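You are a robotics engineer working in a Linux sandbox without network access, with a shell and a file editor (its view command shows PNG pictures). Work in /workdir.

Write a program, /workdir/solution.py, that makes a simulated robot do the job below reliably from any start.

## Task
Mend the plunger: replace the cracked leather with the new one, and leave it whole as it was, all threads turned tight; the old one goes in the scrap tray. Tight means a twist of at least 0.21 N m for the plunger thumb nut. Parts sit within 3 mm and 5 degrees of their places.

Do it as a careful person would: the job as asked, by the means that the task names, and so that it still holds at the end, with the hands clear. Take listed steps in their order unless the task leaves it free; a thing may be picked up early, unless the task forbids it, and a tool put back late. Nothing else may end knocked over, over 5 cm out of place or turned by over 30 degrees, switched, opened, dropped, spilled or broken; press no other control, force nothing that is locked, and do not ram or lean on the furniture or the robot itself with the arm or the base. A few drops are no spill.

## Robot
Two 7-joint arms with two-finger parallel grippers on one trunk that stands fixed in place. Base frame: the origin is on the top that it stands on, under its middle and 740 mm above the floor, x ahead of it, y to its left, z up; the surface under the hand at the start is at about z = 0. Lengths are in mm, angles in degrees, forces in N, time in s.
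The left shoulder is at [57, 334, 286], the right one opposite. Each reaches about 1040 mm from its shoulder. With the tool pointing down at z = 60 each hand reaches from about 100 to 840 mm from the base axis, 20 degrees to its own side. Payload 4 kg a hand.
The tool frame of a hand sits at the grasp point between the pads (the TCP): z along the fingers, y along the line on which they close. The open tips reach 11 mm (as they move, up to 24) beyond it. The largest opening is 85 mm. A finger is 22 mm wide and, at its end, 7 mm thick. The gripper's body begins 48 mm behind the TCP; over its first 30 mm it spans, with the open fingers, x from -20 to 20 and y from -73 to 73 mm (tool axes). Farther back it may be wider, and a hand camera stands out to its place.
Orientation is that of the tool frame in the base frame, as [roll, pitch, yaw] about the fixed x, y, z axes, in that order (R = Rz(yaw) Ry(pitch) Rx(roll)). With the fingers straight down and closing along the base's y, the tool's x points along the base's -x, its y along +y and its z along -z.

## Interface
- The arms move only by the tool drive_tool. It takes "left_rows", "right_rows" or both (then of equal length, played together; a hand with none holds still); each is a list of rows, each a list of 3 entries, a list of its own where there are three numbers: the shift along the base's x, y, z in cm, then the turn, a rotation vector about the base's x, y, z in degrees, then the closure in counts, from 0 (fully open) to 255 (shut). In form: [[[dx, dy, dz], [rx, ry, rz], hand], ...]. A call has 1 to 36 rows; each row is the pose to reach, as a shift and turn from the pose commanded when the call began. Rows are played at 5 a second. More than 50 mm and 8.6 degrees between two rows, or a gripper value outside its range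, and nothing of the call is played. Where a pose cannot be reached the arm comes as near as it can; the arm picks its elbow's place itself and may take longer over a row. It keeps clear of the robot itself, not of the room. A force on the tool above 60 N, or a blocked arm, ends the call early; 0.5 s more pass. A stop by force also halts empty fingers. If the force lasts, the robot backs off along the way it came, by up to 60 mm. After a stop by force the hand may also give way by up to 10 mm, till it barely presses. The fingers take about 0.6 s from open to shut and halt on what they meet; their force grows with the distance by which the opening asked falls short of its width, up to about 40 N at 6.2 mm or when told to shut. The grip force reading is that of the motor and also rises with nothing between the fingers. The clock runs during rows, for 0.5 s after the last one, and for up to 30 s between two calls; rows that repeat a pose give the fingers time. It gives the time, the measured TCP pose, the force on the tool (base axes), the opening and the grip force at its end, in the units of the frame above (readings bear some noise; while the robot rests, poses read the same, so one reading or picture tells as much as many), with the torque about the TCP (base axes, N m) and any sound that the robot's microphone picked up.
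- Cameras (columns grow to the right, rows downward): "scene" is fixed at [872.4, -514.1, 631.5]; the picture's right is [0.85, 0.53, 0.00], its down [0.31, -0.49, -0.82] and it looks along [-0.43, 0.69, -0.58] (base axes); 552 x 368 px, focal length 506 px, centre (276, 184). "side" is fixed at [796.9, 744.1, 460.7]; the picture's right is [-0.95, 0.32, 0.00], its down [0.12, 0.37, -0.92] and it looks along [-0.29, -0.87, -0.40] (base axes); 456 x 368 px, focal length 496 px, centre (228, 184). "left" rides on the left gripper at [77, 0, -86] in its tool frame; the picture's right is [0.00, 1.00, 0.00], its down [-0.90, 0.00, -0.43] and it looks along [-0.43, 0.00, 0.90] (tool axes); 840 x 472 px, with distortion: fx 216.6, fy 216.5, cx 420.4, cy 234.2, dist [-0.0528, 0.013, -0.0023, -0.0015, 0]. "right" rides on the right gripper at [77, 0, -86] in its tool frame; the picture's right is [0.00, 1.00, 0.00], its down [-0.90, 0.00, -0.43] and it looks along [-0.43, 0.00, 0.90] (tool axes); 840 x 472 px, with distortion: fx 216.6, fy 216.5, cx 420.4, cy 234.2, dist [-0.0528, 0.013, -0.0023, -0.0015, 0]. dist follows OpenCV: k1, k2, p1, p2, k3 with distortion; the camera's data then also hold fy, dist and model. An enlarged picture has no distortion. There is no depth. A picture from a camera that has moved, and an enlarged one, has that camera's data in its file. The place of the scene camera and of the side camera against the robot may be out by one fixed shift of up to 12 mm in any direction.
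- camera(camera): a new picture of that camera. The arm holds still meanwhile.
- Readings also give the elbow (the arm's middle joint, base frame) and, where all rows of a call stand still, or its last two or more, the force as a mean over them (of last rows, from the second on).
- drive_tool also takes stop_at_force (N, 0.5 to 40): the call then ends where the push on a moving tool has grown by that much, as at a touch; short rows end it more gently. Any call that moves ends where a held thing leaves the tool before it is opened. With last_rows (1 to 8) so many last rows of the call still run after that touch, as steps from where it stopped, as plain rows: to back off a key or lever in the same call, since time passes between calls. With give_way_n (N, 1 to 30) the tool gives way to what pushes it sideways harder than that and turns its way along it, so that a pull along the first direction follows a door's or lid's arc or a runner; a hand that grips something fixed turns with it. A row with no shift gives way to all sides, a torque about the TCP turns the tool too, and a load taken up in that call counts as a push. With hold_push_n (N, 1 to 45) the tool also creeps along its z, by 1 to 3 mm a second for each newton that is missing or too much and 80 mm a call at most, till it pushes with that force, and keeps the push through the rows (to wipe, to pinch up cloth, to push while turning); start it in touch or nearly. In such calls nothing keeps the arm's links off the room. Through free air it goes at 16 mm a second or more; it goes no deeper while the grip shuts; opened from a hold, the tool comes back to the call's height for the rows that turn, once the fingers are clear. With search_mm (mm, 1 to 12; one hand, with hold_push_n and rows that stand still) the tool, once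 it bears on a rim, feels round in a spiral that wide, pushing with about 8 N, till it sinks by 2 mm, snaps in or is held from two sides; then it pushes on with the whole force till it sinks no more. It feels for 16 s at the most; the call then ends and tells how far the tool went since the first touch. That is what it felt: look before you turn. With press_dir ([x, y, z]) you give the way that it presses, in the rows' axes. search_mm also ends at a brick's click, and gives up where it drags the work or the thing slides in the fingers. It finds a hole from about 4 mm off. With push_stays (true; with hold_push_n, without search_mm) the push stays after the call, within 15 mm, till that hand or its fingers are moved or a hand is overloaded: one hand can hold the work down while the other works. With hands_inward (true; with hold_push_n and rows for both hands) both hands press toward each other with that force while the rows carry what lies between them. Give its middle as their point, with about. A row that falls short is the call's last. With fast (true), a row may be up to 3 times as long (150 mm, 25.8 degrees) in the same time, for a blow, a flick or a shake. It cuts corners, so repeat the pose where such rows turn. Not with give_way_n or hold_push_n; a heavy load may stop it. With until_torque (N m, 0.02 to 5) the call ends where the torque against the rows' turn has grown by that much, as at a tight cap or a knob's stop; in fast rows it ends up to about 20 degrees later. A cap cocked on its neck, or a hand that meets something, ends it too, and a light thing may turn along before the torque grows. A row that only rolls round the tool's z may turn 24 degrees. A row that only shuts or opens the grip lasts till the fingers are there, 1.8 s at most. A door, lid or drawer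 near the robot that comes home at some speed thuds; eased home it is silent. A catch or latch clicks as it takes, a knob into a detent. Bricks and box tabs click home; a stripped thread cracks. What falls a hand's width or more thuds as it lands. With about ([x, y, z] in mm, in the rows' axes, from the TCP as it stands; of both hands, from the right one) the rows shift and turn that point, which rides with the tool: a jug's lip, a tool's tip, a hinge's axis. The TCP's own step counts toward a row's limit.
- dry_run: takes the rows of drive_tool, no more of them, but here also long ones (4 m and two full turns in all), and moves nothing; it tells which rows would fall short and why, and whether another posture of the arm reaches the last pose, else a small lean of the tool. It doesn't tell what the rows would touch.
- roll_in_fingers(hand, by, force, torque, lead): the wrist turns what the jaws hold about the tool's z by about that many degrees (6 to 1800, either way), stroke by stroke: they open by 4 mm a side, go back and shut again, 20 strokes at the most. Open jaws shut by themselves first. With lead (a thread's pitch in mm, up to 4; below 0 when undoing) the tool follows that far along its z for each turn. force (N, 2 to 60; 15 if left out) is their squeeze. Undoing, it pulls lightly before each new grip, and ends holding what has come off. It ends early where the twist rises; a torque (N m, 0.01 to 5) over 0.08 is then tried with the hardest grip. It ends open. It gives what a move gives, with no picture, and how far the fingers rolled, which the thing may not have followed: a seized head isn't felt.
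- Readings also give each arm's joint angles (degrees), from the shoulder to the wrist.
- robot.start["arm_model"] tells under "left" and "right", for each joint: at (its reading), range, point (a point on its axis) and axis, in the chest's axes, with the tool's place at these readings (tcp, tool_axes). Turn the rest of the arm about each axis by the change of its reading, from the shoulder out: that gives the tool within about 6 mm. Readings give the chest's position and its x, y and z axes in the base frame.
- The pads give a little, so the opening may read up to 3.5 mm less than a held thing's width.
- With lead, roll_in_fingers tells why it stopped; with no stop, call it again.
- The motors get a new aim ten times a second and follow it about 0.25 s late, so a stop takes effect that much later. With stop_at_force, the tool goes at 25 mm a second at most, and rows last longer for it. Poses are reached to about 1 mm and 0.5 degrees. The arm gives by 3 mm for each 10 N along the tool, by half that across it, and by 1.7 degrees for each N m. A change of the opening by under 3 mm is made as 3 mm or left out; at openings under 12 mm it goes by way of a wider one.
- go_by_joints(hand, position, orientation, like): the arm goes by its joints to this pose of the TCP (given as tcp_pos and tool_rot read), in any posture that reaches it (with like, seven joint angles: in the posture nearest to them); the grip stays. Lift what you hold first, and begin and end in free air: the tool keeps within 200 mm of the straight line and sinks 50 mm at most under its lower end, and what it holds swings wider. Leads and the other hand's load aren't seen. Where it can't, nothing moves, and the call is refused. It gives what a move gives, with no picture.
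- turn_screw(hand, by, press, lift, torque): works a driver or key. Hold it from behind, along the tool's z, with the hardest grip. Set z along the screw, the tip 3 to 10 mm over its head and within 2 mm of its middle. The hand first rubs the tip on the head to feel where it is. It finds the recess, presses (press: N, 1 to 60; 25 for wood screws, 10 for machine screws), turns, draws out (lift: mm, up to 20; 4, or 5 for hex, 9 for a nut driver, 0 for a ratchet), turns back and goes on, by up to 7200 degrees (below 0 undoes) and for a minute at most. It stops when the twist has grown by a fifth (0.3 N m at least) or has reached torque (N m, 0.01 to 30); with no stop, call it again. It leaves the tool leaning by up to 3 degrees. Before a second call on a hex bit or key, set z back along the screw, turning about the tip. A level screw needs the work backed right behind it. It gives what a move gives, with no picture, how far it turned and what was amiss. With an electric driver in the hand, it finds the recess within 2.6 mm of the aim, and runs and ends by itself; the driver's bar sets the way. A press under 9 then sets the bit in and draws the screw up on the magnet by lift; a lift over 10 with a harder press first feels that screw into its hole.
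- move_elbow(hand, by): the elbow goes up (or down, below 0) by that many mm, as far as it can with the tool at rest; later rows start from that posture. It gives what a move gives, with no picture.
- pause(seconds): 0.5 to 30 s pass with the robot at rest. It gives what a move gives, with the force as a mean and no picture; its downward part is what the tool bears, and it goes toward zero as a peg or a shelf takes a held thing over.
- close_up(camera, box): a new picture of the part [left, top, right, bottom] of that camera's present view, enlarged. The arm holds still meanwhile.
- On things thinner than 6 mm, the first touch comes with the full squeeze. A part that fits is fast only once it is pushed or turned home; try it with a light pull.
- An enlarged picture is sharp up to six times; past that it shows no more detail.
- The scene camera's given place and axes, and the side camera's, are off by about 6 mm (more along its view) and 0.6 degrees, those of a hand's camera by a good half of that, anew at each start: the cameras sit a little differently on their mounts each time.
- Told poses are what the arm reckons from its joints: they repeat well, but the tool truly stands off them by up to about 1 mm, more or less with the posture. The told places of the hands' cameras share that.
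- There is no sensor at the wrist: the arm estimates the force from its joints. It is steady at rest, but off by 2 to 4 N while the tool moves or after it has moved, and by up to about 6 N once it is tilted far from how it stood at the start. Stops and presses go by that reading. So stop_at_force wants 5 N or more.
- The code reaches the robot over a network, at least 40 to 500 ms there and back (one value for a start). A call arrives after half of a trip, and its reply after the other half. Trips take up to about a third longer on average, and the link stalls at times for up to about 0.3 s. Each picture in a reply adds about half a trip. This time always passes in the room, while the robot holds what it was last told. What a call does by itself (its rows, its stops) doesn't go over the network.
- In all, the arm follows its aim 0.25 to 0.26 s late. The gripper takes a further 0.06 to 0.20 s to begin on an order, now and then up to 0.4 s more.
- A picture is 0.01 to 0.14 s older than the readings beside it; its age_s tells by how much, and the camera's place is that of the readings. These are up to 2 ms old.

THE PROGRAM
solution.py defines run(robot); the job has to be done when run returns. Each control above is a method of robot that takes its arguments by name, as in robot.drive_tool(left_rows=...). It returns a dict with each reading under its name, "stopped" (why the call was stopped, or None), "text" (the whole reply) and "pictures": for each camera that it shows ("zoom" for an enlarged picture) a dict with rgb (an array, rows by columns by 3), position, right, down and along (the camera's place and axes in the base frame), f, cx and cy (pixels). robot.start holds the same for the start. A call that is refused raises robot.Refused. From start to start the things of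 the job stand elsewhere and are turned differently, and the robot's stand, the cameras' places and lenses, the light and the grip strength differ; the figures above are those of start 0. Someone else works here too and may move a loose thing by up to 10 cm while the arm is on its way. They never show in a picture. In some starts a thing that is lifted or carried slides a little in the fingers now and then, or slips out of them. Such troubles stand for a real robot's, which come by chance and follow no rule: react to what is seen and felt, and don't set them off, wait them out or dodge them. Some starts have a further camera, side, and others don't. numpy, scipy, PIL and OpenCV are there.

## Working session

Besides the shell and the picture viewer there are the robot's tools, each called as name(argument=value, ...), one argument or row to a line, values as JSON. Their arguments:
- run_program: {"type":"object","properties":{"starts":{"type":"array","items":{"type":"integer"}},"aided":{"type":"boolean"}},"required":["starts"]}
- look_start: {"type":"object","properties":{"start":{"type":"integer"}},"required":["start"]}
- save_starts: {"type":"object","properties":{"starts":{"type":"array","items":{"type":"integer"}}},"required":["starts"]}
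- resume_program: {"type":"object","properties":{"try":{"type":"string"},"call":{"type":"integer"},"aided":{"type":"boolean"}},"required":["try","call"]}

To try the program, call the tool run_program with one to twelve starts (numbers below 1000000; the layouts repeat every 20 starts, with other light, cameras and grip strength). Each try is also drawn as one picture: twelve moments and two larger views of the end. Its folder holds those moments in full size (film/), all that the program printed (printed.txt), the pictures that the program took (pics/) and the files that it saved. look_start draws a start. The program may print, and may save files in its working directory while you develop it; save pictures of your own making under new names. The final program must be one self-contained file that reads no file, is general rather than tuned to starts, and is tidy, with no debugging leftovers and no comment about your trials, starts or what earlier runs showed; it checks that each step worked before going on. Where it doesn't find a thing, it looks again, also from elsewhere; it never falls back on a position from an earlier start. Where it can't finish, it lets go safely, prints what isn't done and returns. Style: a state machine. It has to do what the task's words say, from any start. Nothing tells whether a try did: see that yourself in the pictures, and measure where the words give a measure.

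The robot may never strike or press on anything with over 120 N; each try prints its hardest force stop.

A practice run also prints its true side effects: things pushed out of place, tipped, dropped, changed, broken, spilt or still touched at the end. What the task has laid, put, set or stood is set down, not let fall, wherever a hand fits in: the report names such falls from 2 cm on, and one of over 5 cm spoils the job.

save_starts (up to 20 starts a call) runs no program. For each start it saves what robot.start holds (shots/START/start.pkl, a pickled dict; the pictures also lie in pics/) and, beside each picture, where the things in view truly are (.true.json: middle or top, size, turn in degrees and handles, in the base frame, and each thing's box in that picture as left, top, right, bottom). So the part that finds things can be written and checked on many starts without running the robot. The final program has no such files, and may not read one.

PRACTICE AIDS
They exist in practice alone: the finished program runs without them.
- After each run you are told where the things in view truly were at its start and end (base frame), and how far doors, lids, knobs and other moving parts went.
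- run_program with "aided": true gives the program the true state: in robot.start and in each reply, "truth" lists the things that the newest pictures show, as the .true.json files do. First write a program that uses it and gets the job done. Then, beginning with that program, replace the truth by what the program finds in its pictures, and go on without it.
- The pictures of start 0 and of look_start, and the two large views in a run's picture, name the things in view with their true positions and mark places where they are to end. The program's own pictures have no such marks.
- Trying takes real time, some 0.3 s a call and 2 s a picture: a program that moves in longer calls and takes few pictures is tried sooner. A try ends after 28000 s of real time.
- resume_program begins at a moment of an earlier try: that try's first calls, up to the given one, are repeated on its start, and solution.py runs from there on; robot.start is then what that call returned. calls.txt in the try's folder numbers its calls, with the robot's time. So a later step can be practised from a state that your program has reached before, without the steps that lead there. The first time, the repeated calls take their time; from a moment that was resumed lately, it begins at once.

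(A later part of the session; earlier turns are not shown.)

```bash
cd /workdir && for d in runs/031_start* runs/032_start*; do echo "$d: setbacks $(grep -c Setback $d/printed.txt)  left-tool $(grep -c 'left the tool' $d/printed.txt)  $(tail -1 $d/printed.txt | cut -c1-30)"; cmp -s $d/solution.py solution.py || echo DIFFERENT; done; echo; cat runs/031_start20[35]/printed.txt runs/031_start214/printed.txt; echo; tail -25 runs/032_start202/calls.txt | cut -c1-220; grep -n -i "tight" solution.py
```

```text
runs/031_start200: setbacks 0  left-tool 0  The plunger is mended: new lea
runs/031_start201: setbacks 0  left-tool 0  The plunger is mended: new lea
runs/031_start203: setbacks 2  left-tool 2  The plunger is mended: new lea
runs/031_start205: setbacks 1  left-tool 1  The plunger is mended: new lea
runs/031_start206: setbacks 0  left-tool 0  The plunger is mended: new lea
runs/031_start208: setbacks 0  left-tool 0  The plunger is mended: new lea
runs/031_start210: setbacks 0  left-tool 0  The plunger is mended: new lea
runs/031_start213: setbacks 0  left-tool 0  The plunger is mended: new lea
runs/031_start214: setbacks 1  left-tool 1  The plunger is mended: new lea
runs/031_start216: setbacks 0  left-tool 0  The plunger is mended: new lea
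runs/031_start218: setbacks 0  left-tool 0  The plunger is mended: new lea
runs/031_start219: setbacks 0  left-tool 0  The plunger is mended: new lea
runs/032_start202: setbacks 2  left-tool 2  The plunger is mended: new lea
runs/032_start204: setbacks 0  left-tool 0  The plunger is mended: new lea
runs/032_start207: setbacks 0  left-tool 0  The plunger is mended: new lea
runs/032_start209: setbacks 0  left-tool 0  The plunger is mended: new lea
runs/032_start211: setbacks 0  left-tool 0  The plunger is mended: new lea
runs/032_start212: setbacks 0  left-tool 0  The plunger is mended: new lea
runs/032_start215: setbacks 0  left-tool 0  The plunger is mended: new lea
runs/032_start217: setbacks 0  left-tool 0  The plunger is mended: new lea

Setback in "park": stopped in row 5 (right hand): the held thing left the tool; the commanded pose is now the measured one
Setback in "fit": stopped in row 4 (right hand): the held thing left the tool; the commanded pose is now the measured one
The plunger is mended: new leather in, nut tight, cracked leather in the scrap tray.
Setback in "pull_spreader": stopped in row 17 (right hand): the held thing left the tool; the commanded pose is now the measured one
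The plunger is mended: new leather in, nut tight, cracked leather in the scrap tray.
Setback in "fit": stopped in row 4 (right hand): the held thing left the tool; the commanded pose is now the measured one
The plunger is mended: new leather in, nut tight, cracked leather in the scrap tray.

225 682.4 s drive_tool
226 735.5 s roll_in_fingers
227 735.7 s close_up
228 737.0 s drive_tool
229 741.6 s drive_tool
230 741.8 s close_up
231 743.1 s drive_tool
232 744.6 s drive_tool
233 745.7 s drive_tool
234 747.2 s drive_tool
235 748.9 s drive_tool
236 750.0 s drive_tool
237 751.5 s drive_tool
238 753.2 s drive_tool
239 754.3 s drive_tool
240 755.8 s drive_tool
241 757.3 s drive_tool
242 758.6 s drive_tool
243 760.1 s drive_tool
244 760.3 s close_up
245 763.8 s drive_tool
246 763.9 s close_up
247 764.5 s close_up
248 767.2 s drive_tool
249 772.5 s go_by_joints
2:spreader and nut back and turns the nut tight. The cracked leather goes into the scrap tray.
732:        self.scrapped = self.tight = False
754:        return self.inspect if self.tight else self.tighten
813:        arm, self.tight = self.main, False
943:    def tighten(self):
967:        self.tight = True
978:        print('The plunger is mended: new leather in, nut tight, cracked leather in the scrap tray.')
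1011:        undone += ['the nut is not tight'] * (not self.tight)
```

View /workdir/runs/032_start202/film.png

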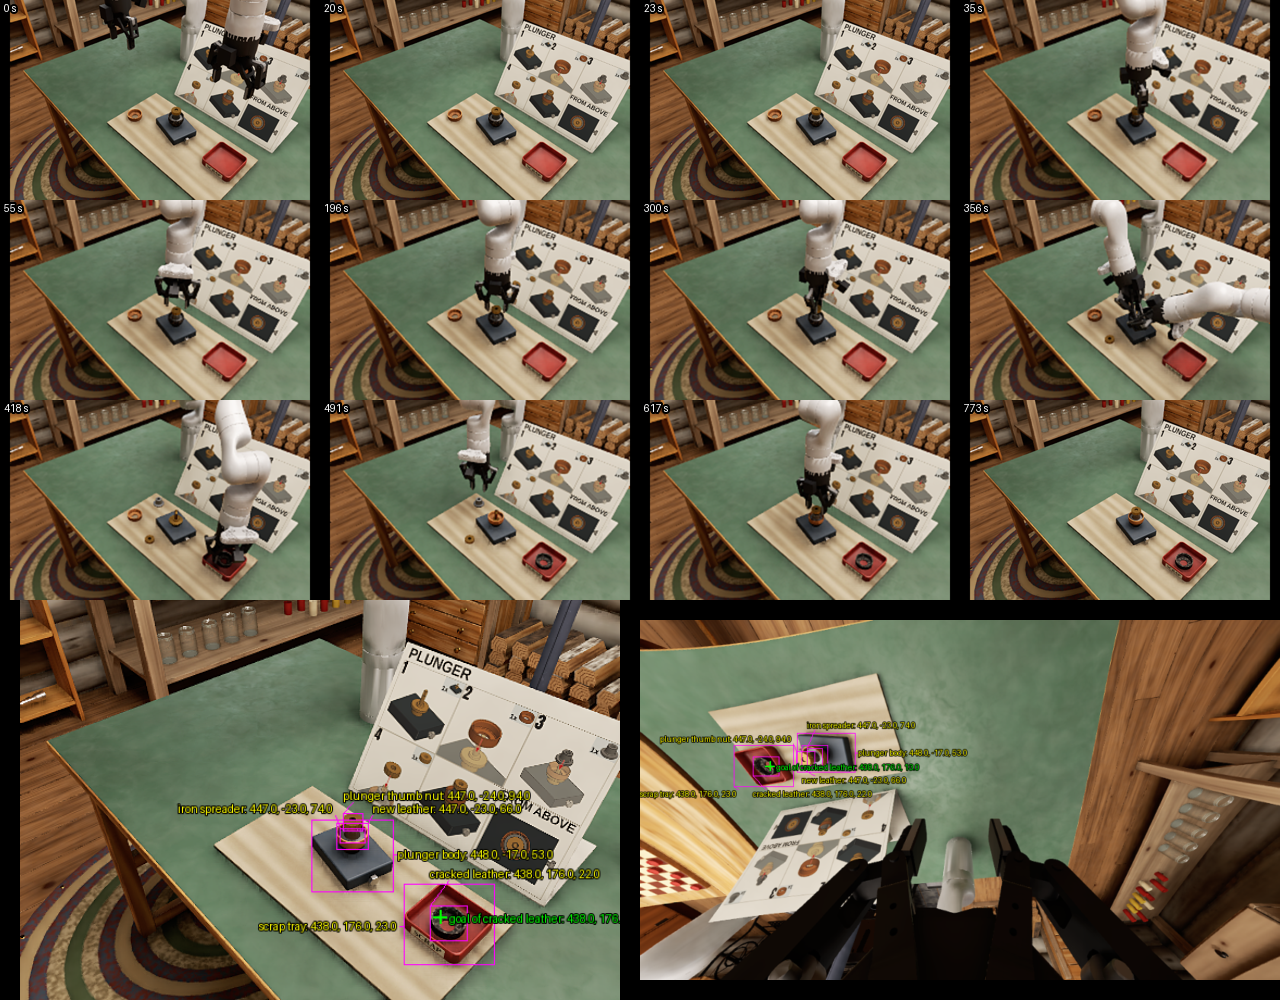

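```bash
cd /workdir && sed -n 940,1016p solution.py; grep -n "TWIST\|TORQUE" solution.py | head
```

```text
            raise Setback('the nut has not taken its thread', self.fit)
        return self.screw_down

    def tighten(self):
        """Takes up a nut that stands on its thread already."""
        self.take_hold_of_nut()
        return self.screw_down

    def screw_down(self):
        """Runs the nut down its thread, then turns it on in short strokes till two of them meet ample twist."""
        arm, stopped = self.main, ''
        for _ in range(9):
            if self.centre_on_nut() < 2 and 'twist' in stopped:
                break
            stopped = arm.roll(1800, force=20, torque=0.3)
        else:
            raise Setback('the nut does not run down its thread')
        twists = [0., 0.]
        for count in range(12):
            self.stroke(44 - 7.4 * count, -7.4)
            loaded = arm.read('ft_torque')[2]
            arm.grip(NUT.width + 9)
            twists = sorted(twists + [loaded - arm.read('ft_torque')[2]])
            if twists[-2] >= TWIST_WANTED:
                break
        if twists[-2] < TWIST_NEEDED + 0.03:
            raise Setback(f'the nut took a twist of only {twists[-2]:.2f} N m')
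        self.tight = True
        arm.grip(NUT.width + 20)
        self.rise()
        return self.next_step()

    def inspect(self):
        """Sees that the plunger is whole and the cracked leather in the tray, and takes the hands away."""
        self.check_stack()
        self.check_scrap()
        for arm in self.arms:
            arm.stand_by()
        print('The plunger is mended: new leather in, nut tight, cracked leather in the scrap tray.')

    def recover(self):
        """Frees the hands and finds out where things stand."""
        if self.stud is None:
            return self.survey
        arm = self.main
        self.withdraw_helper()
        if not self.astray():
            self.last_seen = arm.pose()[0]
        if self.held is None or not arm.holds(self.held):
            self.held = None
            arm.grip(max(arm.read('opening') + 10, 40))
        self.rise()
        self.read_stack()
        if self.stack == (NEW,) and not self.lies_flat(NEW):
            self.stack, self.last_seen = (), self.stud
        return self.next_step()

    def give_up(self):
        """Lets go as safely as it can and tells what is left undone."""
        steps = [self.withdraw_helper, self.rise]
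        if self.held is not None:
            steps.append(self.put_aside)
        elif self.main.read('grip_force') > 6:
            steps.insert(1, lambda: self.main.grip(self.main.read('opening') + 12))
        for step in steps + [arm.stand_by for arm in self.arms]:
            try:
                step()
            except Setback as setback:
                print(f'While letting go: {setback}')
        undone = [f'the {part.name} is not fitted' for index, part in enumerate(MENDED)
                  if self.stack[:index + 1] != MENDED[:index + 1]]
        undone += ['the nut is not tight'] * (not self.tight)
        undone += ['the cracked leather is not in the scrap tray'] * (not self.scrapped)
        print('Not done: ' + ('; '.join(undone) or 'the last inspection') + '.')

    # ---- handling

352:TWIST_NEEDED = 0.21
353:TWIST_WANTED = 0.3
963:            if twists[-2] >= TWIST_WANTED:
965:        if twists[-2] < TWIST_NEEDED + 0.03:
```

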